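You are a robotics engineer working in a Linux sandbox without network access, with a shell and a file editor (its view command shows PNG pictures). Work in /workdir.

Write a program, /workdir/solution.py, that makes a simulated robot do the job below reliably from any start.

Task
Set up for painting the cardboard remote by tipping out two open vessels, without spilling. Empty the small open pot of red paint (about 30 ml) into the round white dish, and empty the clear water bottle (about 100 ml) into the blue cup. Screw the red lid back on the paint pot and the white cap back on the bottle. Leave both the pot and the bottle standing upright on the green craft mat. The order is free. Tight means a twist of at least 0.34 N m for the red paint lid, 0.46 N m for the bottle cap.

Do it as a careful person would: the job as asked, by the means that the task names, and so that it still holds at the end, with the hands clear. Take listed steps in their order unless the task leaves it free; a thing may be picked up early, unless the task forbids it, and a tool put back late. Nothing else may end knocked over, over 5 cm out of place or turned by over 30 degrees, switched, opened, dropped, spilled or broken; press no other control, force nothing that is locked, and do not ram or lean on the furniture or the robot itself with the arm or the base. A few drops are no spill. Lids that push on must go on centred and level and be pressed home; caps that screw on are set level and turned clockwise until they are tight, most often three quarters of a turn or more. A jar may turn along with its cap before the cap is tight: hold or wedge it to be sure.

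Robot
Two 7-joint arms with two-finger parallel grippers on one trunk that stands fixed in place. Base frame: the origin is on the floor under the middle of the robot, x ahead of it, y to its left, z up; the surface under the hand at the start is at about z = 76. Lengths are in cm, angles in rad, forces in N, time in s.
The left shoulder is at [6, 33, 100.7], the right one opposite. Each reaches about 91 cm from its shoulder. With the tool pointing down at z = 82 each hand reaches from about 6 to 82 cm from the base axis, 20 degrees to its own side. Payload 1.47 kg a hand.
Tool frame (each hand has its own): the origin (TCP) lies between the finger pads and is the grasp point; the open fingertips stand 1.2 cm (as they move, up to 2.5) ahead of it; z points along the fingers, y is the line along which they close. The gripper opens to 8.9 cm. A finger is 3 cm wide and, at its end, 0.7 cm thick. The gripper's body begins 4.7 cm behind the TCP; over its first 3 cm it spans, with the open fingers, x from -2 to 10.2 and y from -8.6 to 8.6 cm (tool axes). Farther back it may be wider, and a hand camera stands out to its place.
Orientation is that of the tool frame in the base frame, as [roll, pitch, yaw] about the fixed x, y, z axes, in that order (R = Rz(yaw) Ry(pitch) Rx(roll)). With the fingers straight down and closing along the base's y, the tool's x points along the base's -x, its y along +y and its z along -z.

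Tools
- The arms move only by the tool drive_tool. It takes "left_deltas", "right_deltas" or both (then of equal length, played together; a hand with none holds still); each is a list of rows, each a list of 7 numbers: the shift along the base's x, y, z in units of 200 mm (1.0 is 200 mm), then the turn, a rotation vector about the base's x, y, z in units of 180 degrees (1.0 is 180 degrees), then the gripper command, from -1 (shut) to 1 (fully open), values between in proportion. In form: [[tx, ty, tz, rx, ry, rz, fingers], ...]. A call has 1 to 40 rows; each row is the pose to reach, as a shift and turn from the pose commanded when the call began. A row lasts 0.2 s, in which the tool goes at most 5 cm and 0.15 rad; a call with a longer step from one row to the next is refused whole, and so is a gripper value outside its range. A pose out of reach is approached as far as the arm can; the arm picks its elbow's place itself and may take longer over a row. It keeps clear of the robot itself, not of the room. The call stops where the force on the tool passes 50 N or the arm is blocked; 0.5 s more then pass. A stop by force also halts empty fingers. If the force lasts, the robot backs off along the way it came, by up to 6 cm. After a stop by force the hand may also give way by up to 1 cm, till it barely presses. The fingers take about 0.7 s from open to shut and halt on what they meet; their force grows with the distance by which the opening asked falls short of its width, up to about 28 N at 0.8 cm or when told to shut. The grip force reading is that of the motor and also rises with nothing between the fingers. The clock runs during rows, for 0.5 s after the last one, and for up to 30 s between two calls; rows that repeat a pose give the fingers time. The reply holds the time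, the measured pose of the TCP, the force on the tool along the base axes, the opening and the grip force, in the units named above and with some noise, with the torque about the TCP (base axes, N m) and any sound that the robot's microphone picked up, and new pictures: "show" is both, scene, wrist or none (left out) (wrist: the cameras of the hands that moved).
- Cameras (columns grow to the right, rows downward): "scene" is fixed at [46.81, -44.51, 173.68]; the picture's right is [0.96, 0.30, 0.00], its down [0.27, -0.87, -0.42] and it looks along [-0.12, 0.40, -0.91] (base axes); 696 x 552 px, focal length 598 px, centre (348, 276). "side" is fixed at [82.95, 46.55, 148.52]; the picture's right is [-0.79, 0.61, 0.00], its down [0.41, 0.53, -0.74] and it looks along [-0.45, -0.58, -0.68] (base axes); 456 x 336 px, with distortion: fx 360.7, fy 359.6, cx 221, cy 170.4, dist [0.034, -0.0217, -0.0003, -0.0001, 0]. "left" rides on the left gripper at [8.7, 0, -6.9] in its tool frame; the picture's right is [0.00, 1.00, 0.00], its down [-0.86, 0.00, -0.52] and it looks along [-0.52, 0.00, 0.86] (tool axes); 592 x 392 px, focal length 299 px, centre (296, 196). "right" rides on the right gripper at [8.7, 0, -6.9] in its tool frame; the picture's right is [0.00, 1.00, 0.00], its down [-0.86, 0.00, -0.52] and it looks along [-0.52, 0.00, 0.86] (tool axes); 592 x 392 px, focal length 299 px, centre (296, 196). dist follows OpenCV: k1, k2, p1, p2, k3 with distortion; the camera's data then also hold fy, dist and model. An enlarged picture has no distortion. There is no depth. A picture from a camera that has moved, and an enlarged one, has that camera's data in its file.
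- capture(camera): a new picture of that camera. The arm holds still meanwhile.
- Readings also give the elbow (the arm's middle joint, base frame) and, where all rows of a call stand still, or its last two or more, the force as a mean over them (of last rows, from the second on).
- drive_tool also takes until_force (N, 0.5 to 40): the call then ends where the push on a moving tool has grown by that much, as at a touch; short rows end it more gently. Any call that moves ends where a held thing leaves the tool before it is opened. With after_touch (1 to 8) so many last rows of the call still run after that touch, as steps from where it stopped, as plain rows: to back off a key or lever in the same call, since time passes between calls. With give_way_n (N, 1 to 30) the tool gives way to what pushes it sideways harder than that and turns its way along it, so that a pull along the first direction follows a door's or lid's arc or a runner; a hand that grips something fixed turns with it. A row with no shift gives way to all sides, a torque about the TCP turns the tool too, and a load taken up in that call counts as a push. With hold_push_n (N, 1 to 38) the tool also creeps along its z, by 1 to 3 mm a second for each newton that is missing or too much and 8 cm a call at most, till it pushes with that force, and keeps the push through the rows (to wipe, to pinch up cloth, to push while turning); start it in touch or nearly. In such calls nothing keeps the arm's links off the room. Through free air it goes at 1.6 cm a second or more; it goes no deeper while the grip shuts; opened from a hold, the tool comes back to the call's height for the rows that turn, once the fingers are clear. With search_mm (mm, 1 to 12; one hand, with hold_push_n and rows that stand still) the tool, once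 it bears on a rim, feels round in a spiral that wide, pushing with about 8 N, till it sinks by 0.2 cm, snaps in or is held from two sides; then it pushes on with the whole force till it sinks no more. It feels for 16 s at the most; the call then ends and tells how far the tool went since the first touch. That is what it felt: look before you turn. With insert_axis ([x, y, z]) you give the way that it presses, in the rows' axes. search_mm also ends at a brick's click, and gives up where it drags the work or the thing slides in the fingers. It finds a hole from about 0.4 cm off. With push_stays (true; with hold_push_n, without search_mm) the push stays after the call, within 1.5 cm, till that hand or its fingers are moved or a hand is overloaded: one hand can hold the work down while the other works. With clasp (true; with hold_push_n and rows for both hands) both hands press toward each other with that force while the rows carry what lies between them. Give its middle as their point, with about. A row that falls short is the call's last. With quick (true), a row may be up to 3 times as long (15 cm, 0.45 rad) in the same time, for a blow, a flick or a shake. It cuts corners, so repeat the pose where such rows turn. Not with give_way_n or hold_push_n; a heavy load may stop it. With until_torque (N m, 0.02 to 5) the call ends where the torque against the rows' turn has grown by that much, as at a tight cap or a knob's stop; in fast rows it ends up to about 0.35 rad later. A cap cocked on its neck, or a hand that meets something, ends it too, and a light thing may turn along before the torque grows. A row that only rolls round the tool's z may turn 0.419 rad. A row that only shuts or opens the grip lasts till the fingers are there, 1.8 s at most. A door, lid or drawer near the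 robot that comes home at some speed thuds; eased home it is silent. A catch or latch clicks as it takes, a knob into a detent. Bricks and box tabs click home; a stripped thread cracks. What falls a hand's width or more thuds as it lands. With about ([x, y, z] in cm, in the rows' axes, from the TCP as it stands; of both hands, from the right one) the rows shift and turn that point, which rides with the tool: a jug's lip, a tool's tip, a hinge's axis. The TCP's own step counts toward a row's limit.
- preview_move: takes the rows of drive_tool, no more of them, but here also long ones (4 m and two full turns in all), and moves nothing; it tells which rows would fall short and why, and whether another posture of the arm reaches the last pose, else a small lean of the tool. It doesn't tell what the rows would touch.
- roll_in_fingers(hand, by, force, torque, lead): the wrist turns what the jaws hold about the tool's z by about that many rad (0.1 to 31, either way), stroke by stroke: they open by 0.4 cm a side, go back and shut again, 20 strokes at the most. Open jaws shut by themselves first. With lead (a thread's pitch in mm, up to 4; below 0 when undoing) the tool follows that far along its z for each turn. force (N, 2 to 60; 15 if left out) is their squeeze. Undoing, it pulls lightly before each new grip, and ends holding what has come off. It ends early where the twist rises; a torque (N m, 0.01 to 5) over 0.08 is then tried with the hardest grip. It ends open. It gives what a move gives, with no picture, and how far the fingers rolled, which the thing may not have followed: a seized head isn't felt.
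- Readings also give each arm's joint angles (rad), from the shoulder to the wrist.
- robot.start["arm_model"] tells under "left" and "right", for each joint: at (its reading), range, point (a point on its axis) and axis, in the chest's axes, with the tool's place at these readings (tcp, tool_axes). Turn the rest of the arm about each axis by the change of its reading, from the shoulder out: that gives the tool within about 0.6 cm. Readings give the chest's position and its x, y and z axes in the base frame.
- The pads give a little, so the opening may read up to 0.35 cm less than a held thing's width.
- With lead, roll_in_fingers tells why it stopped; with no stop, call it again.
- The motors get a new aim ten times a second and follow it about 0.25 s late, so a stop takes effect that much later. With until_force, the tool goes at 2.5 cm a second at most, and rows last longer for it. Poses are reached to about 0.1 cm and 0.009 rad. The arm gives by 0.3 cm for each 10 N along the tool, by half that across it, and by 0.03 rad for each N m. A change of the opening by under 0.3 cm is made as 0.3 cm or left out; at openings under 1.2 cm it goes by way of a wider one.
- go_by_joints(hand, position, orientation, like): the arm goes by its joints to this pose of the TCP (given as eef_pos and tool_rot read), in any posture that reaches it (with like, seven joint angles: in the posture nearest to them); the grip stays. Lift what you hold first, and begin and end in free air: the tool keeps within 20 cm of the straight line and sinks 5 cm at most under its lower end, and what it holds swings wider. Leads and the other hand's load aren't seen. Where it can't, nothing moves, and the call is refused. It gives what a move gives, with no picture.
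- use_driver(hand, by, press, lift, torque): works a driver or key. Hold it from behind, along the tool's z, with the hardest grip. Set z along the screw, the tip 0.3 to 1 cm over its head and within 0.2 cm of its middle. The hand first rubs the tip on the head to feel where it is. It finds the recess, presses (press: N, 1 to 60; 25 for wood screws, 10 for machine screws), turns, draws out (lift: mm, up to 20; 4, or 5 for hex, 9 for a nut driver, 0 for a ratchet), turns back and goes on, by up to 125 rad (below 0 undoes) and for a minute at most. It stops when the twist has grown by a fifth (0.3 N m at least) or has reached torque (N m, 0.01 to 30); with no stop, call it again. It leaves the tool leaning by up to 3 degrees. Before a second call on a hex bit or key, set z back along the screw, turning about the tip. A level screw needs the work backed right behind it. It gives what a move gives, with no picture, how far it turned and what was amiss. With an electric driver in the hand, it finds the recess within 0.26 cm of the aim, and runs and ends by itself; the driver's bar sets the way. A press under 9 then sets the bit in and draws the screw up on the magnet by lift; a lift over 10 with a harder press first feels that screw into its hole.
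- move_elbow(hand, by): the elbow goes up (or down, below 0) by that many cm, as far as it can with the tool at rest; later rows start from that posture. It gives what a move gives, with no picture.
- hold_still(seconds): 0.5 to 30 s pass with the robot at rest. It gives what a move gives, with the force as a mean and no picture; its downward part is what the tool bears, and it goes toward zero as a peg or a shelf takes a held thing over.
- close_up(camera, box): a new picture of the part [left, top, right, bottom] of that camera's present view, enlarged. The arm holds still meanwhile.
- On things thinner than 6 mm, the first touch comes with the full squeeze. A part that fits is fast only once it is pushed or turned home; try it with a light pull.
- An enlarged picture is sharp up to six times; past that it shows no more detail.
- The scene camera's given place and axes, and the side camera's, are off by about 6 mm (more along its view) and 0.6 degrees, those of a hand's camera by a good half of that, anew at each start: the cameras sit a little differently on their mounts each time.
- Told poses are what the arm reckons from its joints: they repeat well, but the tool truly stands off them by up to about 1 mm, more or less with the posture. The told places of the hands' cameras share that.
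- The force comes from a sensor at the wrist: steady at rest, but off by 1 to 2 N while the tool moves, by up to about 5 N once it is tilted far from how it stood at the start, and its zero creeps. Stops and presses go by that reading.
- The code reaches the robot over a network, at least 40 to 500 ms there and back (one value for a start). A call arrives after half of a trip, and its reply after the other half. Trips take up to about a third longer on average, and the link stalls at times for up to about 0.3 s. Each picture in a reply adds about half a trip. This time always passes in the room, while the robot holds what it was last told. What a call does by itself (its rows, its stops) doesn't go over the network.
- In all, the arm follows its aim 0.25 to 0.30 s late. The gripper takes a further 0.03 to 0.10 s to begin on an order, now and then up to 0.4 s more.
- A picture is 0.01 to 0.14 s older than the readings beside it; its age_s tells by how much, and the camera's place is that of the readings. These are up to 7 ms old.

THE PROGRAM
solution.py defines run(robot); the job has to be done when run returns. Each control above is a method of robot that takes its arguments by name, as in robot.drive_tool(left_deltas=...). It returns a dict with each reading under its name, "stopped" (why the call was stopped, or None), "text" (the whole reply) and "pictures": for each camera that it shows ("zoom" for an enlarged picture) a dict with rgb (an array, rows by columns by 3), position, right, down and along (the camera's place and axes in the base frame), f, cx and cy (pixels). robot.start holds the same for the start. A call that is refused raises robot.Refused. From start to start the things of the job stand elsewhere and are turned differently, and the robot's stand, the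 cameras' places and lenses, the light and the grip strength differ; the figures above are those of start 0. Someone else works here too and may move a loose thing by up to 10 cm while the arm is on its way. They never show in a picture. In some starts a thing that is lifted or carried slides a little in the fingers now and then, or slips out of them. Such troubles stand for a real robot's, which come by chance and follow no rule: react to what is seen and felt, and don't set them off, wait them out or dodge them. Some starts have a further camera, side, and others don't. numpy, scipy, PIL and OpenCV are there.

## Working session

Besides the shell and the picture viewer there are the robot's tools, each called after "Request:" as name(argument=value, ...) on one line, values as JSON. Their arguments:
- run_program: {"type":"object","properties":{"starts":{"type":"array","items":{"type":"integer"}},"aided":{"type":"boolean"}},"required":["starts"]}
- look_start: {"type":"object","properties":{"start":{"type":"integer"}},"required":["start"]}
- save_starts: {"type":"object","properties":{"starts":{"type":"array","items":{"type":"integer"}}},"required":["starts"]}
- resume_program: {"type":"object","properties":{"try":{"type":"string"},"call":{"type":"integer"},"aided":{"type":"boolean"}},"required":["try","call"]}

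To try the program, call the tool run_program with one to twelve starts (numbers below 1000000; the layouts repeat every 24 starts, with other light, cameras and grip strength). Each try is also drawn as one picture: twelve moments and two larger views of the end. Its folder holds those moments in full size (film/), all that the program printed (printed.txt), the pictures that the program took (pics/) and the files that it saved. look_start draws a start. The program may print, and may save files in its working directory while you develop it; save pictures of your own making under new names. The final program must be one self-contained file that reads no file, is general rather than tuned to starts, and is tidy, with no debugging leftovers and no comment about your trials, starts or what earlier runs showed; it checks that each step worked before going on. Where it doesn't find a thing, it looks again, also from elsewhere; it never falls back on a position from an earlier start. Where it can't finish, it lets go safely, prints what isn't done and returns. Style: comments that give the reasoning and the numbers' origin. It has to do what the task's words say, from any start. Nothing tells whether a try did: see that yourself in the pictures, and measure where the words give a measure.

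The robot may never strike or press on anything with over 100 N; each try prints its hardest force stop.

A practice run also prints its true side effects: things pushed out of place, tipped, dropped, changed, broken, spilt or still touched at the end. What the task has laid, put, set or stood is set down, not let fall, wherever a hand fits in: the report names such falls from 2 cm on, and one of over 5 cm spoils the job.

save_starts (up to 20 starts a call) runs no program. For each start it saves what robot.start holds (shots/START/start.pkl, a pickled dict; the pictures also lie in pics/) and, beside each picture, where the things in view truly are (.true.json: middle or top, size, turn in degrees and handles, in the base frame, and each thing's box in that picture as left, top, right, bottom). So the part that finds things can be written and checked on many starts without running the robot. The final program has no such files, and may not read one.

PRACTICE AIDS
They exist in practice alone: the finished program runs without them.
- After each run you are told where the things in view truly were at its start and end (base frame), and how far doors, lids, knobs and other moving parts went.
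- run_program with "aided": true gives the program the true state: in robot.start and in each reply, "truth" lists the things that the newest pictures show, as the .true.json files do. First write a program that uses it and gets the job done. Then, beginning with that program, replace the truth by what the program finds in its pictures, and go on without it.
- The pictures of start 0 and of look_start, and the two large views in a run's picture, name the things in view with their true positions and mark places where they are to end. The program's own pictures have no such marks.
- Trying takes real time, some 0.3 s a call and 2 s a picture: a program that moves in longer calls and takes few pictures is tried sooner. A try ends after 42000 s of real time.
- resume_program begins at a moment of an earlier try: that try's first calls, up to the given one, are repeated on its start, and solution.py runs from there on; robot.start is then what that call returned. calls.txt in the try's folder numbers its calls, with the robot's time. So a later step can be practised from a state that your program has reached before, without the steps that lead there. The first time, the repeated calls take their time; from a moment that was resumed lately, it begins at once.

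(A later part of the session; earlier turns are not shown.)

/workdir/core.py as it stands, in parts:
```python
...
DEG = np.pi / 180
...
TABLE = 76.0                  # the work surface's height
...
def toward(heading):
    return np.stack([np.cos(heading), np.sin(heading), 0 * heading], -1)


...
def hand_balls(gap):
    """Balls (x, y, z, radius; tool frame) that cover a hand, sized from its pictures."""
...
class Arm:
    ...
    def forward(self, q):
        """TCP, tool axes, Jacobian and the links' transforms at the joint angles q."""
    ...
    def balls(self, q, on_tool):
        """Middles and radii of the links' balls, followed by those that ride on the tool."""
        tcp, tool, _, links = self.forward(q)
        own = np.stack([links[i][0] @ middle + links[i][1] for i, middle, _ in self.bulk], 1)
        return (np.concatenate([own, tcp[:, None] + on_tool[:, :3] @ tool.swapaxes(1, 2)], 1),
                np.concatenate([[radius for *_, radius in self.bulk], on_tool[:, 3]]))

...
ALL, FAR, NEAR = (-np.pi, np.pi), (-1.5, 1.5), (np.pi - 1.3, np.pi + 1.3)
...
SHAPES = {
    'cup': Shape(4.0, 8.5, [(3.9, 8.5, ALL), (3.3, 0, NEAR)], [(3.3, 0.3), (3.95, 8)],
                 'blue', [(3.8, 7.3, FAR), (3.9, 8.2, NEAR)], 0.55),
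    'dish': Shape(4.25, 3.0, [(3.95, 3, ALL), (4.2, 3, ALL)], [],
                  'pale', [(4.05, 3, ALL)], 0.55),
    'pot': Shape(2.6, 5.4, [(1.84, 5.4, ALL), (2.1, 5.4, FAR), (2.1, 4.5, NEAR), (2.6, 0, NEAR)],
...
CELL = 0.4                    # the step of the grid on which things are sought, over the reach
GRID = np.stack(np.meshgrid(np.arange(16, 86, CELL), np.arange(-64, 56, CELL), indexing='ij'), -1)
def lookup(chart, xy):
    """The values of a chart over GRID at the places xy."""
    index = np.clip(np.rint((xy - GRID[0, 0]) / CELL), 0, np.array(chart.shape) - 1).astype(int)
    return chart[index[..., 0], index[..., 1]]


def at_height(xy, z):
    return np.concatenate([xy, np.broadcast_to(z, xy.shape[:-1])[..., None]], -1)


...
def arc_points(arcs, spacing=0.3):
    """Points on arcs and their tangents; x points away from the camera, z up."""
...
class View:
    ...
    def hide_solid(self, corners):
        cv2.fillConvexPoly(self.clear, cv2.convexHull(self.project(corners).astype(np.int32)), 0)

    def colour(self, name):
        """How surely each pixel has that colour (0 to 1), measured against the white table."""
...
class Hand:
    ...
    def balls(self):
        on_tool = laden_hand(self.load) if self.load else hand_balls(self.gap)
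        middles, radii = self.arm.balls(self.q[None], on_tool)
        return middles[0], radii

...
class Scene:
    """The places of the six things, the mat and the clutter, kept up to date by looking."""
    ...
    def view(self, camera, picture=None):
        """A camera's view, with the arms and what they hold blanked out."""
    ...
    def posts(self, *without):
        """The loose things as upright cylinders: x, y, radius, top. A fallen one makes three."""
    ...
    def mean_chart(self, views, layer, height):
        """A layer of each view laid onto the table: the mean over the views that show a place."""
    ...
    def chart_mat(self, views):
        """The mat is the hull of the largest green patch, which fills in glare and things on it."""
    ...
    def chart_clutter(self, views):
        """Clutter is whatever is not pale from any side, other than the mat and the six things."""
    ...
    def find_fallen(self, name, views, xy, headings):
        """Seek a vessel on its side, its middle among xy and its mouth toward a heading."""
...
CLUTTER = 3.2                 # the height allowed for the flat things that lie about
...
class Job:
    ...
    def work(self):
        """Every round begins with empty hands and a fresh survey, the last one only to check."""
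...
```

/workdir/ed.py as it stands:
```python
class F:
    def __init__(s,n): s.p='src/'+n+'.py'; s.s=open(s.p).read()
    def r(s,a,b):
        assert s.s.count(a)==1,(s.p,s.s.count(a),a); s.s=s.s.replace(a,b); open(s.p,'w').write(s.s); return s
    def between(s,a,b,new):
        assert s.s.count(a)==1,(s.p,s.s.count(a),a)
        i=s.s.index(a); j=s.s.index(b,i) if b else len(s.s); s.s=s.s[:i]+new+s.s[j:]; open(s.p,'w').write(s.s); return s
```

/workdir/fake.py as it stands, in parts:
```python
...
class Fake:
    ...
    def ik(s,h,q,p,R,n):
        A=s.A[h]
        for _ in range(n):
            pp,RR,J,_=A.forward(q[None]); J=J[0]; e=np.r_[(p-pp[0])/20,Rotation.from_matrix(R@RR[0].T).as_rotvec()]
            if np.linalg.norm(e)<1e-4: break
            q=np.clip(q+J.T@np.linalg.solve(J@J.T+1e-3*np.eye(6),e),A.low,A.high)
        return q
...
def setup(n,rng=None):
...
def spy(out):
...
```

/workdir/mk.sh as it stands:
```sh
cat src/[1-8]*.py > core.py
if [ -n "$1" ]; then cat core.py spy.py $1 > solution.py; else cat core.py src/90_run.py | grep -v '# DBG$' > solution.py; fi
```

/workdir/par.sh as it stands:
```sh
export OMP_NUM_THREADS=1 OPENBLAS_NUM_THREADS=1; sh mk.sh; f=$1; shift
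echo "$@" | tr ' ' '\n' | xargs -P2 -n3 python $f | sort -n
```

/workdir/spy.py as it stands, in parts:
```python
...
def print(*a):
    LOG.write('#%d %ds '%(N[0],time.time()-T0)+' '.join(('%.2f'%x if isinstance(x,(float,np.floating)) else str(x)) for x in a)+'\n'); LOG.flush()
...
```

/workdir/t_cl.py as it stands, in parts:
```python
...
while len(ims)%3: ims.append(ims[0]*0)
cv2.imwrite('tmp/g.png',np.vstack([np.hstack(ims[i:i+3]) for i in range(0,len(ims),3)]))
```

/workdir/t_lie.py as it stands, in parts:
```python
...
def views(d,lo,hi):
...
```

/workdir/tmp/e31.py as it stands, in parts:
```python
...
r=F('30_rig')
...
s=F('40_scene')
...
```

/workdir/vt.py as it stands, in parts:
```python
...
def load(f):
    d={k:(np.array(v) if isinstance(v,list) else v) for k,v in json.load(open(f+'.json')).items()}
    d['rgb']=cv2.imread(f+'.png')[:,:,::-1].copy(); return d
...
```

```bash
cd /workdir && cat > t_87.py <<'EOF'
from fake import *
from t_lie import views
d='runs/032_start87'; V=views(d,1,45); cm,cc=Scene.chart_mat,Scene.chart_clutter
out=setup(15); spy(out); r=Fake(15); job=Job(r); s=job.scene; s.mat=None; cm(s,V); cc(s,V)
print('clutter near shell',GRID[(s.clutter==0)&(GRID[...,1]<-20)&(GRID[...,0]>50)].round()[::20].tolist())
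# true shell from the cap's place and turn
a=np.radians(-83+93); R=np.array([[np.cos(a),-np.sin(a)],[np.sin(a),np.cos(a)]]); c=np.array([56.1,-19.9])+R@[7.5,-19.9]; u=toward(np.radians(-61))[:2]
shell=at_height(c+np.linspace(-8.8,8.8,30)[:,None]*u,79.4); print(shell[[0,-1]])
o=r.drive_tool
def dt(**k):
    h='right'; q0=r.now[h+'_joint angles']; hand=job.hands[h]
    if 'right_deltas' in k:
        p,R,_,_=r.A[h].forward(q0[None]); q=q0; best=(99,)
        for row in np.array(k['right_deltas']):
            q=r.ik(h,q,p[0]+row[:3]*20,Rotation.from_rotvec(row[3:6]*np.pi).as_matrix()@R[0],6)
            m,ra=hand.arm.balls(q[None],hand_balls(hand.gap)); dd=np.linalg.norm(m[0][:,None]-shell,axis=2).min(1)-ra; i=dd.argmin()
            best=min(best,(round(dd[i],1),int(i),m[0,i].round(1).tolist(),ra[i]))
        if best[0]<6: print(best,'from',hand.key)
    return o(**k)
r.drive_tool=dt; job.work(); print(out)
EOF
python t_87.py
```

```text
clutter near shell []
[[ 62.675 -30.499  79.4  ]
 [ 71.208 -45.892  79.4  ]]
(np.float64(4.6), 19, [62.6, -24.0, 86.1], np.float64(4.8)) from [ 55.816  -5.284 112.      1.92    0.087   0.   ]
(np.float64(5.5), 19, [62.1, -22.7, 86.0], np.float64(4.8)) from [54.113 -0.603 83.95   1.92   0.087  0.   ]
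(np.float64(4.7), 19, [62.6, -24.0, 86.3], np.float64(4.8)) from [50.706  8.758 83.078  1.92   0.087  0.   ]
(np.float64(1.6), 44, [62.1, -30.0, 82.3], np.float64(1.3)) from [ 40.055 -21.741  86.984   2.793   0.14    0.001]
(np.float64(5.6), 42, [62.5, -27.7, 88.6], np.float64(4.0)) from [ 63.315 -15.336  86.646   1.396   0.14    0.   ]
(np.float64(1.6), 18, [60.3, -28.3, 84.3], np.float64(4.3)) from [63.897 -7.785 86.584  1.396  0.14   0.   ]
(np.float64(2.3), 18, [60.3, -28.3, 85.1], np.float64(4.3)) from [63.896 -7.785 82.154  1.396  0.14   0.   ]
(np.float64(1.6), 45, [61.1, -28.0, 79.6], np.float64(1.3)) from [63.896 -7.785 82.154  1.396  0.14   0.   ]
(np.float64(2.9), 45, [61.0, -28.5, 82.7], np.float64(1.3)) from [ 62.176 -17.537  83.745   1.396   0.14    0.   ]
(np.float64(5.2), 14, [60.4, -27.4, 85.5], np.float64(2.0)) from [ 56.1   -19.9    78.6    -2.618   1.571   0.   ]
(np.float64(5.2), 14, [60.4, -27.4, 85.5], np.float64(2.0)) from [ 56.1   -19.9    78.6    -1.047   1.571   0.   ]
['pot l 0.96 h-100/-130', 'z81/0.98', 'dz81', 'hold 0.87 l4.8 |', 'bottle r 0.92 h50/160', 'z87/0.93', 'dz87', 'hold 0.97 l0 |']
```

```bash
cd /workdir && cat > t_cl2.py <<'EOF'
from t_lie import *
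import json,pickle,os
LAY=json.load(open('layouts.json'))
out={}
for d in sorted(glob.glob('runs/02[269]_*')+glob.glob('runs/03[12]_*')):
    n=int(d.split('start')[1]); W={k:np.array(v) for k,v in LAY[str(n%24)].items()}
    fs=sorted(f.split('/')[-1] for f in glob.glob(d+'/pics/*.png'))
    two=any(f.startswith('030_left') or f.startswith('029_left') for f in fs) and not any(f[:3] in('024','025','026') and 'scene' in f for f in fs)
    for hi in (22,45)[:1+two]:
        V=views(d,1,hi)
        s=Scene.__new__(Scene); s.hands={}; s.mat=None; s.fallen={}; s.shapes={k:SHAPES[k] for k in list(SHAPES)[:6]}; s.places={k:W[k] for k in s.shapes}
        s.chart_mat(V)
        for v in V:
            for x,y,radius,top in s.posts():
                v.hide_solid([x,y,0]+arc_points([(radius+1,TABLE,ALL),(radius+1,top,ALL)])[:,:3])
        out[d,hi]=W,s.mat,[s.mean_chart(V,lambda view:1-view.colour('pale'),h) for h in (1.5,2.5)]
pickle.dump(out,open('tmp/charts.pkl','wb')); print(len(out),[k for k in out if k[1]==45])
EOF
python t_cl2.py; cat > t_cl3.py <<'EOF'
from core import *
import pickle
np.set_printoptions(precision=1,suppress=True,linewidth=200)
C=pickle.load(open('tmp/charts.pkl','rb'))
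def true(W):
    v=W['cap']-W['lid']; a=np.arctan2(v[1],v[0])-np.arctan2(-41,21.2); R=np.array([[np.cos(a),-np.sin(a)],[np.sin(a),np.cos(a)]])
    sh=W['cap']+R@[7.5,-19.9]+np.linspace(-8.8,8.8,30)[:,None]*toward(a-71*DEG)[:2]
    b=a-3*DEG; R2=np.array([[np.cos(b),-np.sin(b)],[np.sin(b),np.cos(b)]])
    tr=W['lid']+R@[30.4,7.0]+np.array([[7,5],[7,-5],[-7,5],[-7,-5],[-7.5,0],[0,-5.5]])@R2.T
    return sh,tr
for thr,it in ((.8,2),(.65,1),(.55,2),(.55,1),(.45,2)):
    S=[];ims=[]
    for (d,hi),(W,mat,(m,m2)) in C.items():
        c=(m>thr)&~ndimage.binary_dilation(mat>0,iterations=4)&(GRID[...,0]>30)
        for k in list(SHAPES)[:6]: c&=np.linalg.norm(GRID-W[k],axis=-1)>SHAPES[k].radius+3
        c=ndimage.binary_opening(c,iterations=it); D=CELL*ndimage.distance_transform_edt(~c); sh,tr=true(W)
        far=(GRID[...,0]<W['mat'][0]-17)&(np.abs(GRID[...,1]+3)<43)
        S.append((lookup(D,sh[:20]).max(),lookup(D,tr).max(),(c&far).sum()*.16))
        im=np.dstack([m*255]*3); im[c]*=[.3,.3,1]
        for p in np.vstack([sh,tr]): i=np.rint((p-GRID[0,0])/CELL).astype(int); im[i[0],max(i[1],0)]=[0,255,0]
        im=im.astype(np.uint8).copy(); cv2.putText(im,d[-2:],(5,50),0,.6,(0,255,255)); ims.append(im)
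    S=np.array(S); print(thr,it,'shell',np.percentile(S[:,0],[50,90,100]),'tray',np.percentile(S[:,1],[50,90,100]),'false',np.sort(S[:,2])[-6:])
    if (thr,it)==(.55,1):
        o=list(np.argsort(-S[:,2])[:5])+list(np.argsort(-S[:,0])[:5])+list(np.argsort(-S[:,1])[:5]); cv2.imwrite('tmp/g.png',np.vstack([np.hstack([ims[i] for i in o[j:j+5]]) for j in (0,5,10)]))
EOF
python t_cl3.py
```

```text
62 [('runs/026_start11', 45), ('runs/032_start87', 45)]
0.8 2 shell [ 2.2  6.7 38.6] tray [0.9 1.1 1.7] false [0.  0.  3.8 4.5 4.8 6.2]
0.65 1 shell [0.4 1.3 2.9] tray [0.6 0.9 0.9] false [ 1.   1.3  4.8  5.4  5.8 10.1]
0.55 2 shell [1.5 2.  2.9] tray [0.6 0.8 0.9] false [0.  0.  3.8 4.6 4.8 8.2]
0.55 1 shell [0.  0.6 1.8] tray [0.4 0.6 0.9] false [ 1.   1.8  5.   5.4  5.8 10.4]
0.45 2 shell [1.3 1.7 2.9] tray [0.4 0.6 0.6] false [0.  0.  4.3 4.8 5.  8.2]
```

View /workdir/tmp/g.png

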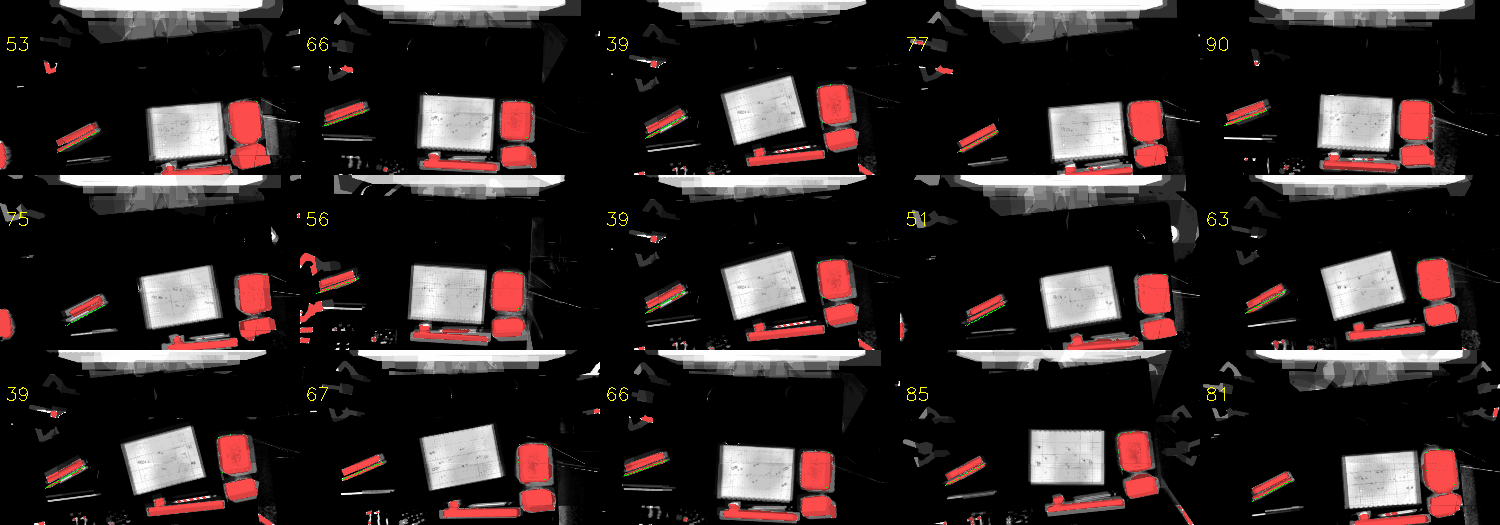

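```bash
cd /workdir && sed -i 's/^for thr,it in .*/for thr,cl,it in ((.55,2,2),(.5,2,3),(.5,3,3),(.55,3,3),(.45,3,3)):/; s/c=ndimage.binary_opening(c,iterations=it)/c=ndimage.binary_opening(ndimage.binary_closing(c,iterations=cl),iterations=it)/; s/print(thr,it,/print(thr,cl,it,/' t_cl3.py && python t_cl3.py; cat t_lie5.py
```

```text
0.55 2 2 shell [0.  0.5 1.2] tray [0.6 0.8 0.9] false [0.  0.  4.6 4.8 5.3 8.8]
0.5 2 3 shell [0.  0.6 1.2] tray [0.6 0.6 0.9] false [0.  0.  0.  0.  0.  6.7]
0.5 3 3 shell [0.  0.6 1.2] tray [0.6 0.6 0.9] false [0. 0. 0. 0. 0. 8.]
0.55 3 3 shell [0.  0.6 1.2] tray [0.6 0.9 0.9] false [0. 0. 0. 0. 0. 8.]
0.45 3 3 shell [0.  0.6 1.2] tray [0.4 0.6 0.9] false [0. 0. 0. 0. 0. 8.]
from t_lie import *
np.set_printoptions(precision=2,suppress=True,linewidth=200)
C=[('runs/026_start11',420,433,(47.3,-12.4),75),('runs/026_start8',298,312,(44.6,-17.1),159),('runs/022_start45',248,262,(78.7,-8.5),None),('runs/019_start29',454,466,(63.2,-2.2),None),('runs/024_start14',0,0,(52.8,-41.2),290),('runs/024_start12',0,0,(54.5,-27.9),4)]
B=SHAPES['bottle']; L=LYING['bottle']
W=[(3.15,.3),(3.15,7.5),(2.95,9.5),(2.4,12),(1.7,14)]
T={'now':L,'wall only':L._replace(arcs=[(1.85,14.8,ALL)],wall=W),'near':L._replace(arcs=[(1.85,14.8,ALL),(3.1,0,ALL),(3.2,5.5,NEAR),(2.8,10,NEAR)]),'near2':L._replace(arcs=[(1.85,14.8,ALL),(3.1,0,ALL),(3.2,6,NEAR),(2.8,10.5,NEAR)],wall=W),'base':L._replace(arcs=[(1.85,14.8,ALL),(3.1,0,NEAR),(1.5,16.8,NEAR)])}
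for i in map(int,sys.argv[1:]):
    d,lo,hi,c,h=C[i]
    if not lo:
        n=[int(f.split('/')[-1].split('_')[0]) for f in sorted(glob.glob(d+'/pics/*scene.png'))]; n=min(n,key=lambda k:abs(k-{4:290,5:225}[i])); lo,hi=n-10,n+3
    V=views(d,lo,hi); f,w=evidence(V,B,at_height(GRID,76.)); j=np.unravel_index(f.argmax(),f.shape); f2=f*w/(w+.7); k=np.unravel_index(f2.argmax(),f.shape)
    out='%s %d standing %.2f at %s w %.1f; damped %.2f at %s\n   '%(d,len(V),f.max(),GRID[j],w[j],f2.max(),GRID[k])
    xy=square(2.4,.4)+c
    for name,sh in T.items():
        H=np.arange(0,360,12) if h is None else h+np.array([-6,0,6,180])
        F=[evidence(V,sh._replace(axis=ax),at_height(xy,79.3)-8.4*ax)[0].max() for ax in toward(H*DEG)]
        out+='%s %s | '%(name,np.array(F) if h is not None else np.sort(F)[-2:])
    print(out)
```

```bash
cd /workdir && python - <<'EOF'
from ed import F
F('40_scene').between("    def chart_clutter(self, views):","        clutter[-1, -1]",'''    def chart_clutter(self, views):
        """Clutter is what most views show as not pale, other than the mat and the six things."""
        for x, y, radius, top in self.posts():
            corners = arc_points([(radius + 1, z, ALL) for z in (TABLE, top)])[:, :3] + [x, y, 0]
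            for view in views:
                view.hide_solid(corners)
        clutter = self.mean_chart(views, lambda view: 1 - view.colour('pale'), CLUTTER / 2) > 0.5
        clutter &= ~ndimage.binary_dilation(self.mat > 0, iterations=4)
        clutter &= GRID[..., 0] > 30         # nearer than that, floor and the robot's stand show
        # Card that stands on edge is joined to what lies beside it before specks are dropped.
        clutter = ndimage.binary_closing(clutter, iterations=2)
        clutter = ndimage.binary_opening(clutter, iterations=3)
''')
F('50_plan').r("CLUTTER = 3.2                 # the height allowed for the flat things that lie about\n","").r("- radii + 0.5)","- radii + 0.3)")
F('10_head').r("OPEN = 8.89","CLUTTER = 3.4                 # the height of the remote's shell, the tallest thing that lies about\nOPEN = 8.89")
EOF
sh mk.sh; cat > t_cl4.py <<'EOF'
from t_lie import *
import json
from t_cl3x import true
LAY=json.load(open('layouts.json'))
def chart(d,lo,hi,drop=None):
    n=int(d.split('start')[1]); W={k:np.array(v) for k,v in LAY[str(n%24)].items()}; V=views(d,lo,hi)
    s=Scene.__new__(Scene); s.hands={}; s.mat=None; s.fallen={}; s.shapes={k:SHAPES[k] for k in list(SHAPES)[:6]}; s.places={k:W[k] for k in s.shapes if k not in (drop or ())}
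    s.chart_mat(V); s.chart_clutter(V); return s,W
for d,lo,hi,c in [('runs/026_start11',420,433,(47.3,-12.4)),('runs/026_start8',298,312,(44.6,-17.1)),('runs/024_start14',456,486,None)]:
    s,W=chart(d,lo,hi,('pot','bottle','cap'))
    if c: print(d,lookup(s.clutter,np.array(c)))
    else: print(s.find_fallen('pot',views(d,lo,hi)[-10:],GRID,np.arange(0,360,12)*DEG),s.fallen,lookup(s.clutter,s.fallen['pot'][0][:2]))
S=[]
for d in sorted(glob.glob('runs/029_*')+glob.glob('runs/03[12]_*')):
    s,W=chart(d,1,45 if '87' in d else 22); sh,tr=true(W)
    S.append((lookup(s.clutter,sh[:20]).max(),lookup(s.clutter,tr).max(),min(lookup(s.clutter,W[k])-SHAPES[k].radius for k in s.shapes)))
print(np.round(S,1).T)
EOF
sed -n '1,2p;5,10p' t_cl3.py > t_cl3x.py; python t_cl4.py; sh par.sh fake.py $(seq 0 47) > tmp/f.txt; awk '{print $2}' tmp/f.txt | sort | uniq -c; grep '!!' tmp/f.txt | cut -c1-220
```

```text
runs/026_start11 24.298148077579906
runs/026_start8 26.31805463935357
lying pot 0.9994652396252526 [52.   8.8] 276.0
True {'pot': (array([52. ,  8.8, 78.6]), np.float64(4.817108735504349))} 6.788225099390856
[[ 1.2  0.4  0.   0.   0.   0.   0.4  0.   0.6  0.   0.4  0.   0.   0.4  0.   0.   0.   0.   0.   1.1  0.   0.   0.   0.   0.   0.4  0.   0.   0.   0.   0.4  0.   0.   0.   0.6  0. ]
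 [ 0.4  0.4  0.6  0.6  0.4  0.6  0.4  0.6  0.4  0.6  0.6  0.9  0.6  0.4  0.6  0.6  0.6  0.6  0.6  0.4  0.4  0.6  0.6  0.6  0.6  0.6  0.4  0.4  0.9  0.6  0.6  0.6  0.6  0.6  0.4  0.4]
 [ 4.2  3.   8.6  8.9  5.8  8.1  6.6 10.3 10.2  5.   7.5  3.4  3.8  4.4  6.7  4.4  7.   7.5 10.3  9.9  4.   7.7  8.4  7.9  4.2  3.   8.6  8.7  6.2  8.8  7.  10.   9.3  5.5  7.2  3.4]]
     48 OK
4 OK pot l 0.96 h-70/-130 z81/0.97 dz81 hold 0.85 l8 | bottle r 0.71 h40/160 z95/0.71 !! there is no room on the mat to close the bottle. dz87 dz87 hold 0.88 l4 | 10s/380
28 OK dish->[51. -2.] pot l 0.96 h-70/-130 z81/0.97 dz81 hold 0.81 l4.8 | bottle r 0.71 h40/160 z95/0.71 !! there is no room on the mat to close the bottle. dz87 dz87 hold 0.88 l4 | 10s/380
```

```bash
cd /workdir && cat > ends.py <<'EOF'
import sys,cv2,numpy as np
ims=[]
for d in sys.argv[1:]:
    f=cv2.imread(d+'/film.png'); im=np.hstack([f[690:980,150:540],f[610:900,760:1150]]).copy(); cv2.putText(im,d.split('start')[1],(5,25),0,.9,(0,0,255),2); ims.append(im)
while len(ims)%2: ims.append(ims[0]*0)
cv2.imwrite('tmp/g.png',np.vstack([np.hstack(ims[i:i+2]) for i in range(0,len(ims),2)]))
EOF
python ends.py runs/032_start*
```

```text
(no output)
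```

View /workdir/tmp/g.png

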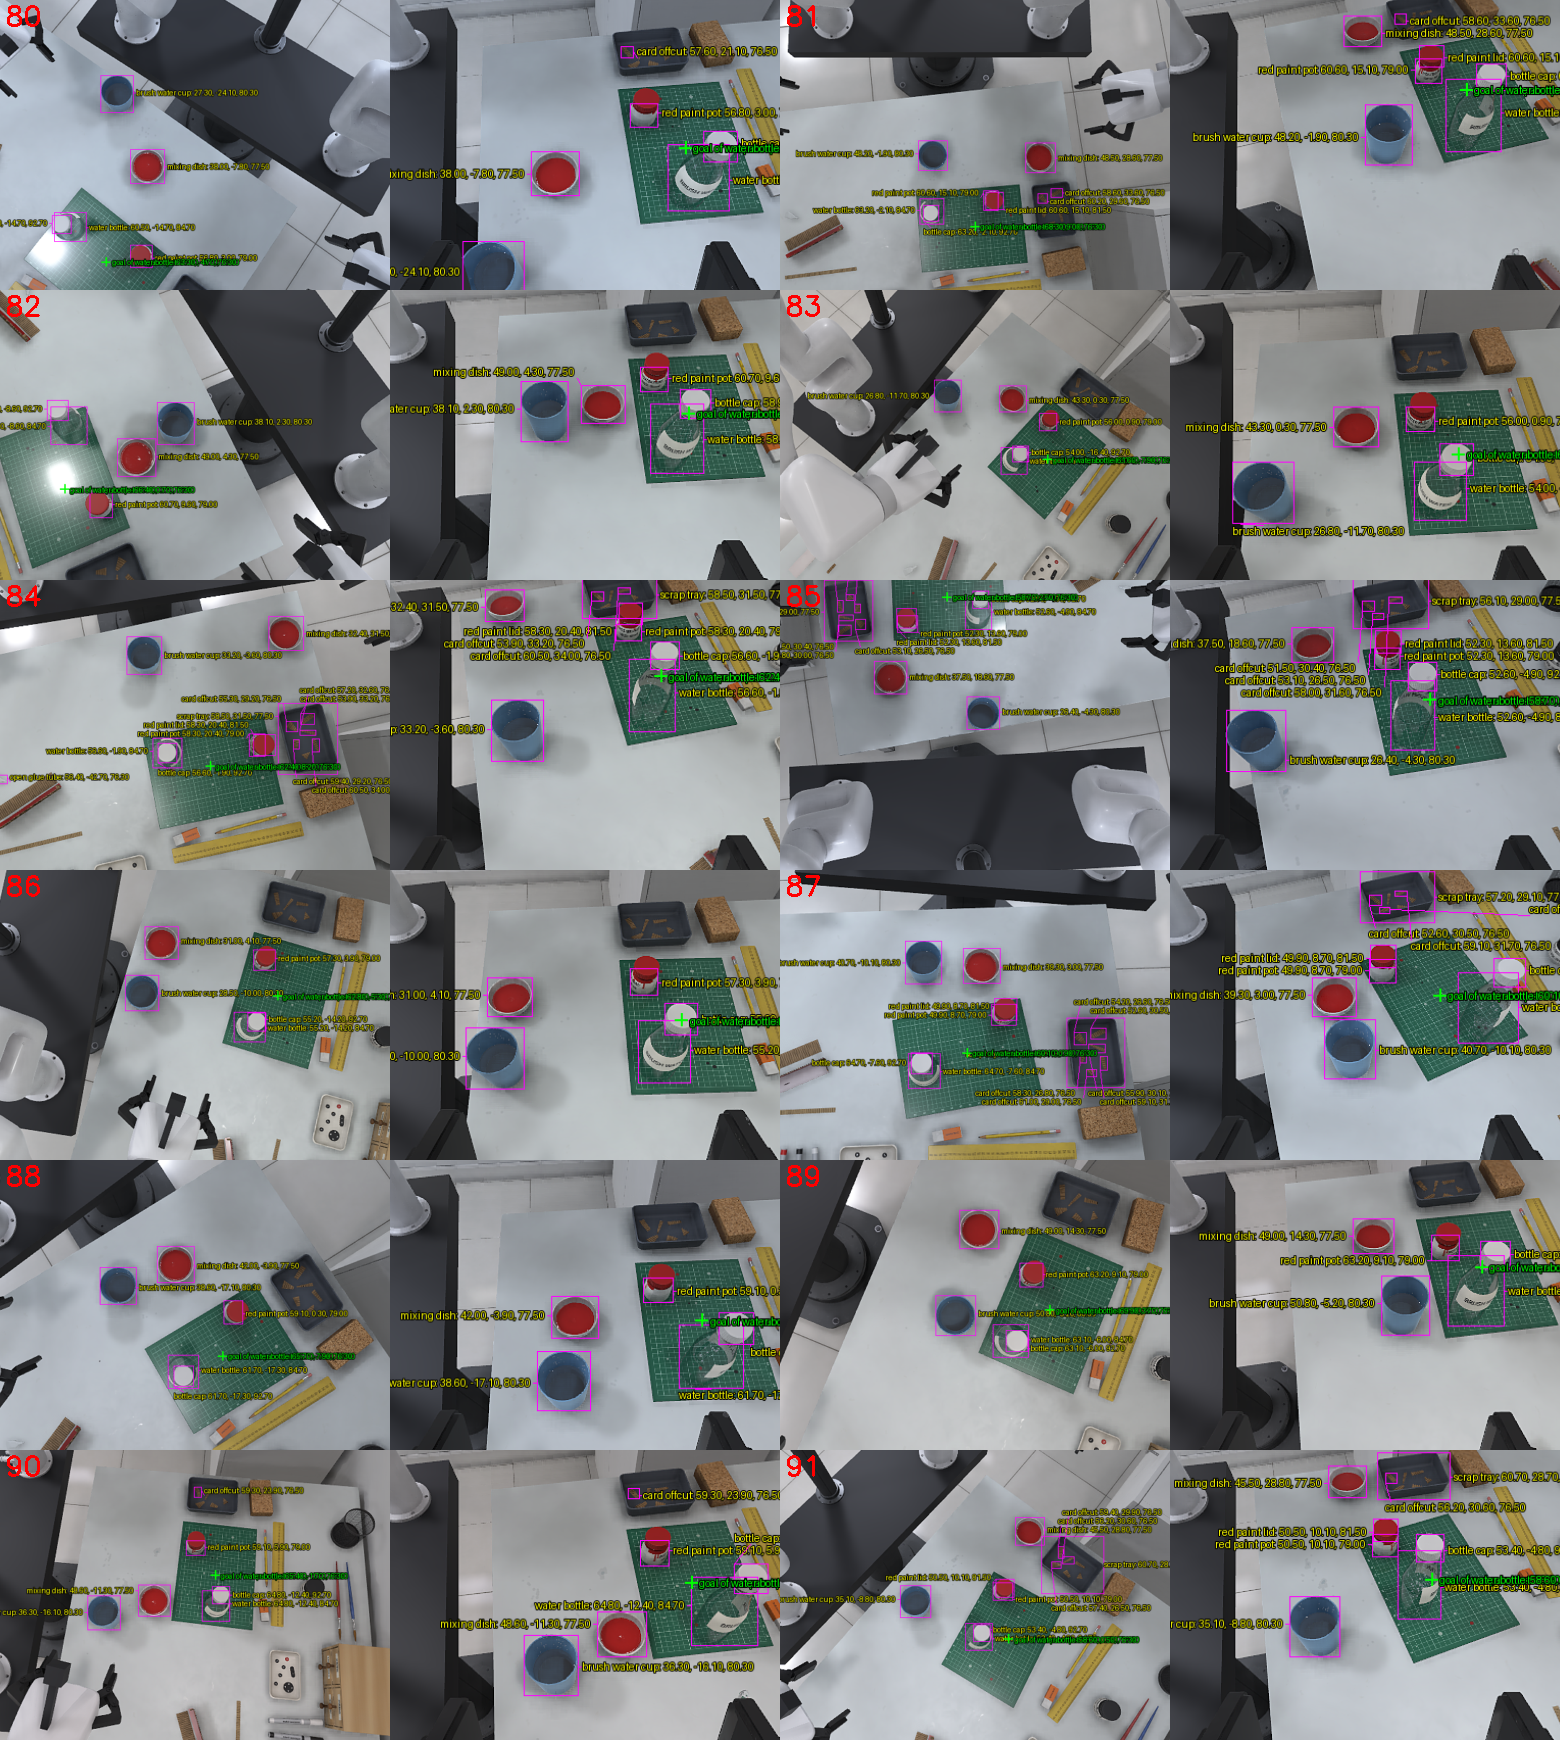

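```bash
cd /workdir && sh mk.sh && awk 'length>100' solution.py; cp -r src tmp/src_v33; cp solution.py tmp/solution_v33.py; md5sum solution.py; tail -7 solution.py
```

```text
a27b3abac4d8f59c1061227a4036a4f2  solution.py


def run(robot):
    job = Job(robot)
    job.work()
    undone = job.undone(POT, BOTTLE)
    print(f'Not done: {"; ".join(undone)}.' if undone else 'All done.')
```

Request:
run_program(starts=[92,93,94,95,96,97,98,99,100,101,102,111])

```text
start 92: the program ran to its end; ended at 694 s after 432 calls; force stops 0; side effects: spilled 31 ml or g; something was spilt; picture: runs/033_start92/film.png
truly, at the start (base frame, cm): red paint pot middle [45.1, 26.3, 78.7], turned -95.0 degrees; mixing dish middle [26.2, -4.3, 77.5], turned -19.0 degrees; green craft mat top [53.4, 2.9, 76.3], turned 8.0 degrees; water bottle middle [41.3, -15.2, 84.4], turned 164.0 degrees; brush water cup middle [28.1, -18.0, 80.3], turned -89.0 degrees; bottle cap middle [52.0, -23.4, 76.8], turned -90.0 degrees; red paint lid middle [29.1, 16.7, 76.6], turned -90.0 degrees; green craft mat middle [53.4, 2.9, 76.1], turned 7.0 degrees; remote shell middle [60.2, -43.0, 77.7], turned -69.0 degrees; card offcut middle [55.8, 23.0, 76.5], turned 40.0 degrees; cover panel middle [57.7, -43.4, 76.1], turned -69.0 degrees; open glue tube middle [52.4, -48.8, 76.3], turned 158.0 degrees; card offcut middle [54.8, 27.1, 76.5], turned -65.0 degrees; card offcut middle [59.9, 22.7, 76.5], turned -20.0 degrees; scrap tray middle [59.2, 25.1, 77.5], turned -90.0 degrees; card offcut middle [58.0, 26.3, 76.5], turned -110.0 degrees
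truly, at the end (base frame, cm): red paint pot middle [63.2, 6.5, 79.0], turned 170.0 degrees; mixing dish middle [26.2, -4.3, 77.5], turned -19.0 degrees; green craft mat top [56.4, 1.7, 76.3], turned 7.0 degrees; water bottle middle [46.2, -5.7, 84.7], turned 125.0 degrees; brush water cup middle [28.1, -18.0, 80.3], turned -89.0 degrees; bottle cap middle [46.2, -5.7, 92.7], turned -137.0 degrees; card offcut middle [54.8, 27.1, 76.5], turned -65.0 degrees; card offcut middle [55.8, 23.0, 76.5], turned 40.0 degrees; card offcut middle [58.0, 26.3, 76.5], turned -110.0 degrees; scrap tray middle [59.2, 25.1, 77.5], turned -90.0 degrees; remote shell middle [60.2, -43.0, 77.7], turned -69.0 degrees
Looking again: the cap has slid in the right hand.
Looking again: the cap has slid in the right hand.
All done.

start 93: the program ran to its end; ended at 492 s after 258 calls; force stops 0; side effects: none; picture: runs/033_start93/film.png
truly, at the start (base frame, cm): red paint pot middle [55.8, 25.1, 78.7], turned 49.0 degrees; mixing dish middle [38.0, 3.9, 77.5], turned 174.0 degrees; green craft mat top [70.4, -2.9, 76.3], turned -95.0 degrees; water bottle middle [32.9, -44.0, 84.4], turned 149.0 degrees; brush water cup middle [39.1, -19.2, 80.3], turned -13.0 degrees; red paint lid middle [39.3, 14.9, 76.6], turned -95.0 degrees
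truly, at the end (base frame, cm): red paint pot middle [65.0, 4.9, 79.0], turned -8.0 degrees; mixing dish middle [38.0, 3.9, 77.5], turned 174.0 degrees; green craft mat top [70.4, -2.9, 76.3], turned -95.0 degrees; water bottle middle [63.0, -12.6, 84.7], turned 70.0 degrees; brush water cup middle [39.1, -19.2, 80.3], turned -13.0 degrees; bottle cap middle [63.0, -12.6, 92.7], turned 149.0 degrees
All done.

start 94: the program ran to its end; ended at 471 s after 259 calls; force stops 0; side effects: none; picture: runs/033_start94/film.png
truly, at the start (base frame, cm): red paint pot middle [36.0, 26.2, 78.7], turned 121.0 degrees; mixing dish middle [38.9, 9.1, 77.5], turned 120.0 degrees; green craft mat top [61.9, -0.4, 76.3], turned -89.0 degrees; water bottle middle [45.7, -42.9, 84.4], turned 157.0 degrees; brush water cup middle [36.1, -13.3, 80.3], turned 32.0 degrees; bottle cap middle [52.8, -25.5, 76.8], turned -89.0 degrees; red paint lid middle [29.2, 14.1, 76.6], turned -89.0 degrees; remote shell middle [61.4, -44.9, 77.7], turned -67.0 degrees; cover panel middle [58.9, -45.4, 76.1], turned -68.0 degrees; open glue tube middle [53.7, -51.0, 76.3], turned 159.0 degrees
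truly, at the end (base frame, cm): red paint pot middle [56.1, 6.5, 79.0], turned 83.0 degrees; mixing dish middle [38.9, 9.1, 77.5], turned 120.0 degrees; green craft mat top [61.9, -0.4, 76.3], turned -89.0 degrees; water bottle middle [54.9, -10.0, 84.7], turned 86.0 degrees; brush water cup middle [36.1, -13.3, 80.3], turned 32.0 degrees; bottle cap middle [54.9, -10.0, 92.7], turned 145.0 degrees; card offcut middle [54.6, 25.0, 76.5], turned -64.0 degrees; card offcut middle [55.8, 20.9, 76.5], turned 41.0 degrees; card offcut middle [57.8, 24.2, 76.5], turned -109.0 degrees; scrap tray middle [59.1, 23.1, 77.5], turned -89.0 degrees
truly, parts that move: glue timer dial turns from 0 (shut) to 355 (open) degrees: 0 at the start, 0 to 0 on the way, 0 at the end
All done.

start 95: the program ran to its end; ended at 602 s after 315 calls; force stops 0; side effects: none; picture: runs/033_start95/film.png
truly, at the start (base frame, cm): red paint pot middle [29.5, 24.8, 78.7], turned 41.0 degrees; mixing dish middle [45.4, 16.8, 77.5], turned -82.0 degrees; green craft mat top [62.8, 2.8, 76.3], turned -87.0 degrees; water bottle middle [34.0, -9.2, 84.4], turned 1.0 degrees; brush water cup middle [32.7, -19.5, 80.3], turned 23.0 degrees; red paint lid middle [29.5, 16.0, 76.6], turned -87.0 degrees; bottle cap middle [54.6, -22.7, 76.8], turned -87.0 degrees
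truly, at the end (base frame, cm): red paint pot middle [62.8, 9.4, 79.0], turned 13.0 degrees; mixing dish middle [45.4, 16.8, 77.5], turned -82.0 degrees; green craft mat top [62.8, 2.8, 76.3], turned -87.0 degrees; water bottle middle [60.4, -7.6, 84.7], turned -43.0 degrees; brush water cup middle [32.7, -19.5, 80.3], turned 23.0 degrees; bottle cap middle [60.4, -7.6, 92.7], turned -27.0 degrees; card offcut middle [54.5, 27.9, 76.5], turned -62.0 degrees; card offcut middle [55.9, 23.8, 76.5], turned 43.0 degrees; card offcut middle [57.8, 27.2, 76.5], turned -107.0 degrees; scrap tray middle [59.0, 26.1, 77.5], turned -87.0 degrees; card offcut middle [61.1, 28.6, 76.5], turned 13.0 degrees
Looking again: the cap has slid in the right hand.
All done.

start 96: the program ran to its end; ended at 703 s after 369 calls; force stops 0; side effects: none; picture: runs/033_start96/film.png
truly, at the start (base frame, cm): red paint pot middle [53.4, 16.5, 78.7], turned -116.0 degrees; mixing dish middle [35.5, -10.9, 77.5], turned -93.0 degrees; green craft mat top [69.7, 2.9, 76.3], turned -92.0 degrees; water bottle middle [35.8, -36.9, 84.4], turned -85.0 degrees; brush water cup middle [51.5, -6.5, 80.3], turned -141.0 degrees; bottle cap middle [59.5, -21.8, 76.8], turned -92.0 degrees; red paint lid middle [37.6, 18.8, 76.6], turned -92.0 degrees; cover panel middle [64.8, -42.0, 76.1], turned -70.0 degrees; open glue tube middle [59.4, -47.3, 76.3], turned 157.0 degrees; remote shell middle [67.3, -41.6, 77.7], turned -70.0 degrees
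truly, at the end (base frame, cm): red paint pot middle [62.5, 9.9, 79.0], turned -148.0 degrees; mixing dish middle [35.5, -10.9, 77.5], turned -93.0 degrees; green craft mat top [69.7, 2.9, 76.3], turned -92.0 degrees; water bottle middle [67.0, -5.8, 84.7], turned -178.0 degrees; brush water cup middle [51.5, -6.5, 80.3], turned -141.0 degrees; bottle cap middle [67.0, -5.8, 92.7], turned -125.0 degrees
Looking again: the right hand did not reach its goal.
Looking again: the cap has slid in the right hand.
All done.

start 97: the program ran to its end; ended at 516 s after 261 calls; force stops 0; side effects: none; picture: runs/033_start97/film.png
truly, at the start (base frame, cm): red paint pot middle [50.7, -3.0, 78.7], turned -67.0 degrees; mixing dish middle [49.7, 27.8, 77.5], turned 11.0 degrees; green craft mat top [70.3, 0.2, 76.3], turned -93.0 degrees; water bottle middle [42.4, -26.3, 84.4], turned -148.0 degrees; brush water cup middle [35.1, 5.0, 80.3], turned -88.0 degrees; red paint lid middle [38.6, 16.7, 76.6], turned -93.0 degrees; bottle cap middle [59.7, -24.3, 76.8], turned -93.0 degrees
truly, at the end (base frame, cm): red paint pot middle [64.0, 7.2, 79.0], turned -85.0 degrees; mixing dish middle [49.7, 27.8, 77.5], turned 11.0 degrees; green craft mat top [70.4, 0.2, 76.3], turned -93.0 degrees; water bottle middle [63.9, -8.9, 84.7], turned 122.0 degrees; brush water cup middle [35.1, 5.0, 80.3], turned -88.0 degrees; bottle cap middle [63.9, -8.9, 92.7], turned 136.0 degrees
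All done.

start 98: the program ran to its end; ended at 542 s after 305 calls; force stops 0; side effects: none; picture: runs/033_start98/film.png
truly, at the start (base frame, cm): red paint pot middle [32.7, 28.3, 78.7], turned -124.0 degrees; mixing dish middle [41.5, -3.1, 77.5], turned 92.0 degrees; green craft mat top [69.9, 6.5, 76.3], turned -84.0 degrees; water bottle middle [45.8, -28.2, 84.4], turned 165.0 degrees; brush water cup middle [47.7, -13.9, 80.3], turned -44.0 degrees; red paint lid middle [36.1, 18.2, 76.6], turned -84.0 degrees; bottle cap middle [63.0, -19.3, 76.8], turned -84.0 degrees; card offcut middle [62.0, 27.2, 76.5], turned 46.0 degrees; card offcut middle [60.5, 31.2, 76.5], turned -59.0 degrees
truly, at the end (base frame, cm): red paint pot middle [62.2, 12.3, 79.0], turned -167.0 degrees; mixing dish middle [41.5, -3.1, 77.5], turned 92.0 degrees; green craft mat top [70.0, 6.5, 76.3], turned -84.0 degrees; water bottle middle [63.7, -3.5, 84.7], turned 96.0 degrees; brush water cup middle [47.7, -13.9, 80.3], turned -44.0 degrees; bottle cap middle [63.7, -3.5, 92.7], turned 148.0 degrees; card offcut middle [60.5, 31.2, 76.5], turned -59.0 degrees
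Looking again: the right hand did not reach its goal.
All done.

start 99: the program ran to its end; ended at 768 s after 426 calls; force stops 0; side effects: none; picture: runs/033_start99/film.png
truly, at the start (base frame, cm): red paint pot middle [40.0, 40.6, 78.7], turned -138.0 degrees; mixing dish middle [42.5, 28.5, 77.5], turned 17.0 degrees; green craft mat top [65.5, 7.9, 76.3], turned -79.0 degrees; water bottle middle [51.7, -18.8, 84.4], turned 78.0 degrees; brush water cup middle [38.6, -8.3, 80.3], turned 41.0 degrees; red paint lid middle [34.1, 25.5, 76.6], turned -84.0 degrees; bottle cap middle [60.9, -12.0, 76.8], turned -84.0 degrees
truly, at the end (base frame, cm): red paint pot middle [56.9, 18.1, 79.0], turned 160.0 degrees; mixing dish middle [42.5, 28.5, 77.5], turned 17.0 degrees; green craft mat top [65.5, 7.9, 76.3], turned -79.0 degrees; water bottle middle [65.1, -2.0, 84.7], turned -5.0 degrees; brush water cup middle [38.6, -8.3, 80.3], turned 41.0 degrees; red paint lid middle [56.9, 18.1, 81.5], turned 43.0 degrees; card offcut middle [58.6, 38.5, 76.5], turned -59.0 degrees; card offcut middle [60.1, 34.5, 76.5], turned 46.0 degrees
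Looking again: the lid has slid in the left hand.
Looking again: the cap has slid in the right hand.
Looking again: the cap has slid in the right hand.
All done.

start 100: the program ran to its end; ended at 559 s after 260 calls; force stops 0; side effects: none; picture: runs/033_start100/film.png
truly, at the start (base frame, cm): red paint pot middle [42.8, 33.0, 78.7], turned 30.0 degrees; mixing dish middle [43.8, 3.3, 77.5], turned -138.0 degrees; green craft mat top [65.1, 3.4, 76.3], turned 95.0 degrees; water bottle middle [58.3, -33.8, 84.4], turned 104.0 degrees; brush water cup middle [39.3, -19.0, 80.3], turned 158.0 degrees; red paint lid middle [36.7, 18.6, 76.6], turned -86.0 degrees
truly, at the end (base frame, cm): red paint pot middle [57.4, 14.3, 79.0], turned -47.0 degrees; mixing dish middle [43.8, 3.3, 77.5], turned -138.0 degrees; green craft mat top [65.2, 3.4, 76.3], turned 95.0 degrees; water bottle middle [58.7, -5.3, 84.7], turned 65.0 degrees; brush water cup middle [39.3, -19.0, 80.3], turned 158.0 degrees; bottle cap middle [58.7, -5.3, 92.7], turned 129.0 degrees; red paint lid middle [57.4, 14.3, 81.5], turned 51.0 degrees; card offcut middle [61.5, 30.9, 76.5], turned -61.0 degrees
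truly, parts that move: glue timer dial turns from 0 (shut) to 355 (open) degrees: 0 at the start, 0 to 0 on the way, 0 at the end
All done.

start 101: the program ran to its end; ended at 728 s after 360 calls; force stops 0; side effects: none; picture: runs/033_start101/film.png
truly, at the start (base frame, cm): red paint pot middle [42.5, 31.4, 78.7], turned -60.0 degrees; mixing dish middle [49.3, 19.1, 77.5], turned -26.0 degrees; green craft mat top [68.9, 11.1, 76.3], turned -84.0 degrees; water bottle middle [45.2, -35.5, 84.4], turned 158.0 degrees; brush water cup middle [44.8, 3.5, 80.3], turned 133.0 degrees; red paint lid middle [34.9, 22.4, 76.6], turned -84.0 degrees; bottle cap middle [62.2, -14.8, 76.8], turned -84.0 degrees
truly, at the end (base frame, cm): red paint pot middle [65.0, 17.0, 79.0], turned 165.0 degrees; mixing dish middle [49.3, 19.1, 77.5], turned -26.0 degrees; green craft mat top [68.9, 11.1, 76.3], turned -84.0 degrees; water bottle middle [63.4, 0.6, 84.7], turned 69.0 degrees; brush water cup middle [44.8, 3.5, 80.3], turned 133.0 degrees; card offcut middle [59.2, 35.7, 76.5], turned -59.0 degrees; card offcut middle [60.8, 31.7, 76.5], turned 46.0 degrees; red paint lid middle [65.0, 17.0, 81.5], turned 57.0 degrees
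Looking again: the pot has slid in the left hand.
Looking again: the pot slipped out of the left hand.
Looking again: the cap has slid in the right hand.
All done.

start 102: the program ran to its end; ended at 560 s after 282 calls; force stops 0; side effects: none; picture: runs/033_start102/film.png
truly, at the start (base frame, cm): red paint pot middle [29.5, 6.1, 78.7], turned -166.0 degrees; mixing dish middle [40.6, 7.1, 77.5], turned -1.0 degrees; green craft mat top [62.2, -1.9, 76.3], turned -96.0 degrees; water bottle middle [39.6, -38.7, 84.4], turned -154.0 degrees; brush water cup middle [25.5, -19.5, 80.3], turned -23.0 degrees; red paint lid middle [31.3, 16.1, 76.6], turned -96.0 degrees; bottle cap middle [50.3, -25.9, 76.8], turned -96.0 degrees; card offcut middle [58.5, 19.9, 76.5], turned 34.0 degrees; green craft mat middle [62.2, -1.9, 76.1], turned -97.0 degrees; card offcut middle [57.8, 24.1, 76.5], turned -71.0 degrees; card offcut middle [62.5, 19.2, 76.5], turned -26.0 degrees; scrap tray middle [61.9, 21.7, 77.5], turned -96.0 degrees; card offcut middle [60.9, 23.0, 76.5], turned -116.0 degrees; remote shell middle [56.7, -46.1, 77.7], turned -74.0 degrees; cover panel middle [54.1, -46.4, 76.1], turned -74.0 degrees; open glue tube middle [48.4, -51.3, 76.3], turned 153.0 degrees
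truly, at the end (base frame, cm): red paint pot middle [57.1, 5.6, 79.0], turned -175.0 degrees; mixing dish middle [40.6, 7.1, 77.5], turned -1.0 degrees; green craft mat top [62.2, -1.9, 76.3], turned -96.0 degrees; water bottle middle [57.5, -12.5, 84.7], turned 175.0 degrees; brush water cup middle [25.5, -19.5, 80.3], turned -23.0 degrees; bottle cap middle [57.5, -12.5, 92.7], turned 104.0 degrees; card offcut middle [57.8, 24.1, 76.5], turned -71.0 degrees; remote shell middle [56.7, -46.1, 77.7], turned -74.0 degrees; cover panel middle [54.1, -46.4, 76.1], turned -74.0 degrees
Looking again: the left hand did not reach its goal.
All done.

start 111: the program ran to its end; ended at 463 s after 261 calls; force stops 0; side effects: none; picture: runs/033_start111/film.png
truly, at the start (base frame, cm): red paint pot middle [29.8, 29.9, 78.7], turned -126.0 degrees; mixing dish middle [39.3, 3.0, 77.5], turned 98.0 degrees; green craft mat top [60.1, 0.9, 76.3], turned -74.0 degrees; water bottle middle [44.4, -35.2, 84.4], turned -180.0 degrees; brush water cup middle [40.7, -10.1, 80.3], turned -98.0 degrees; bottle cap middle [56.1, -19.9, 76.8], turned -83.0 degrees; red paint lid middle [28.4, 17.0, 76.6], turned -83.0 degrees
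truly, at the end (base frame, cm): red paint pot middle [50.3, 10.0, 79.0], turned 136.0 degrees; mixing dish middle [39.3, 3.0, 77.5], turned 98.0 degrees; green craft mat top [60.1, 0.9, 76.3], turned -74.0 degrees; water bottle middle [65.7, -7.7, 84.7], turned 99.0 degrees; brush water cup middle [40.7, -10.1, 80.3], turned -98.0 degrees; card offcut middle [52.6, 30.5, 76.5], turned -58.0 degrees; red paint lid middle [50.3, 10.0, 81.5], turned 60.0 degrees; bottle cap middle [65.7, -7.7, 92.7], turned 178.0 degrees; card offcut middle [54.2, 26.6, 76.5], turned 47.0 degrees; card offcut middle [55.9, 30.1, 76.5], turned -103.0 degrees; scrap tray middle [57.2, 29.1, 77.5], turned -83.0 degrees; card offcut middle [58.3, 26.8, 76.5], turned -13.0 degrees; card offcut middle [59.1, 31.7, 76.5], turned 17.0 degrees; card offcut middle [61.0, 29.0, 76.5], turned 132.0 degrees
All done.
```

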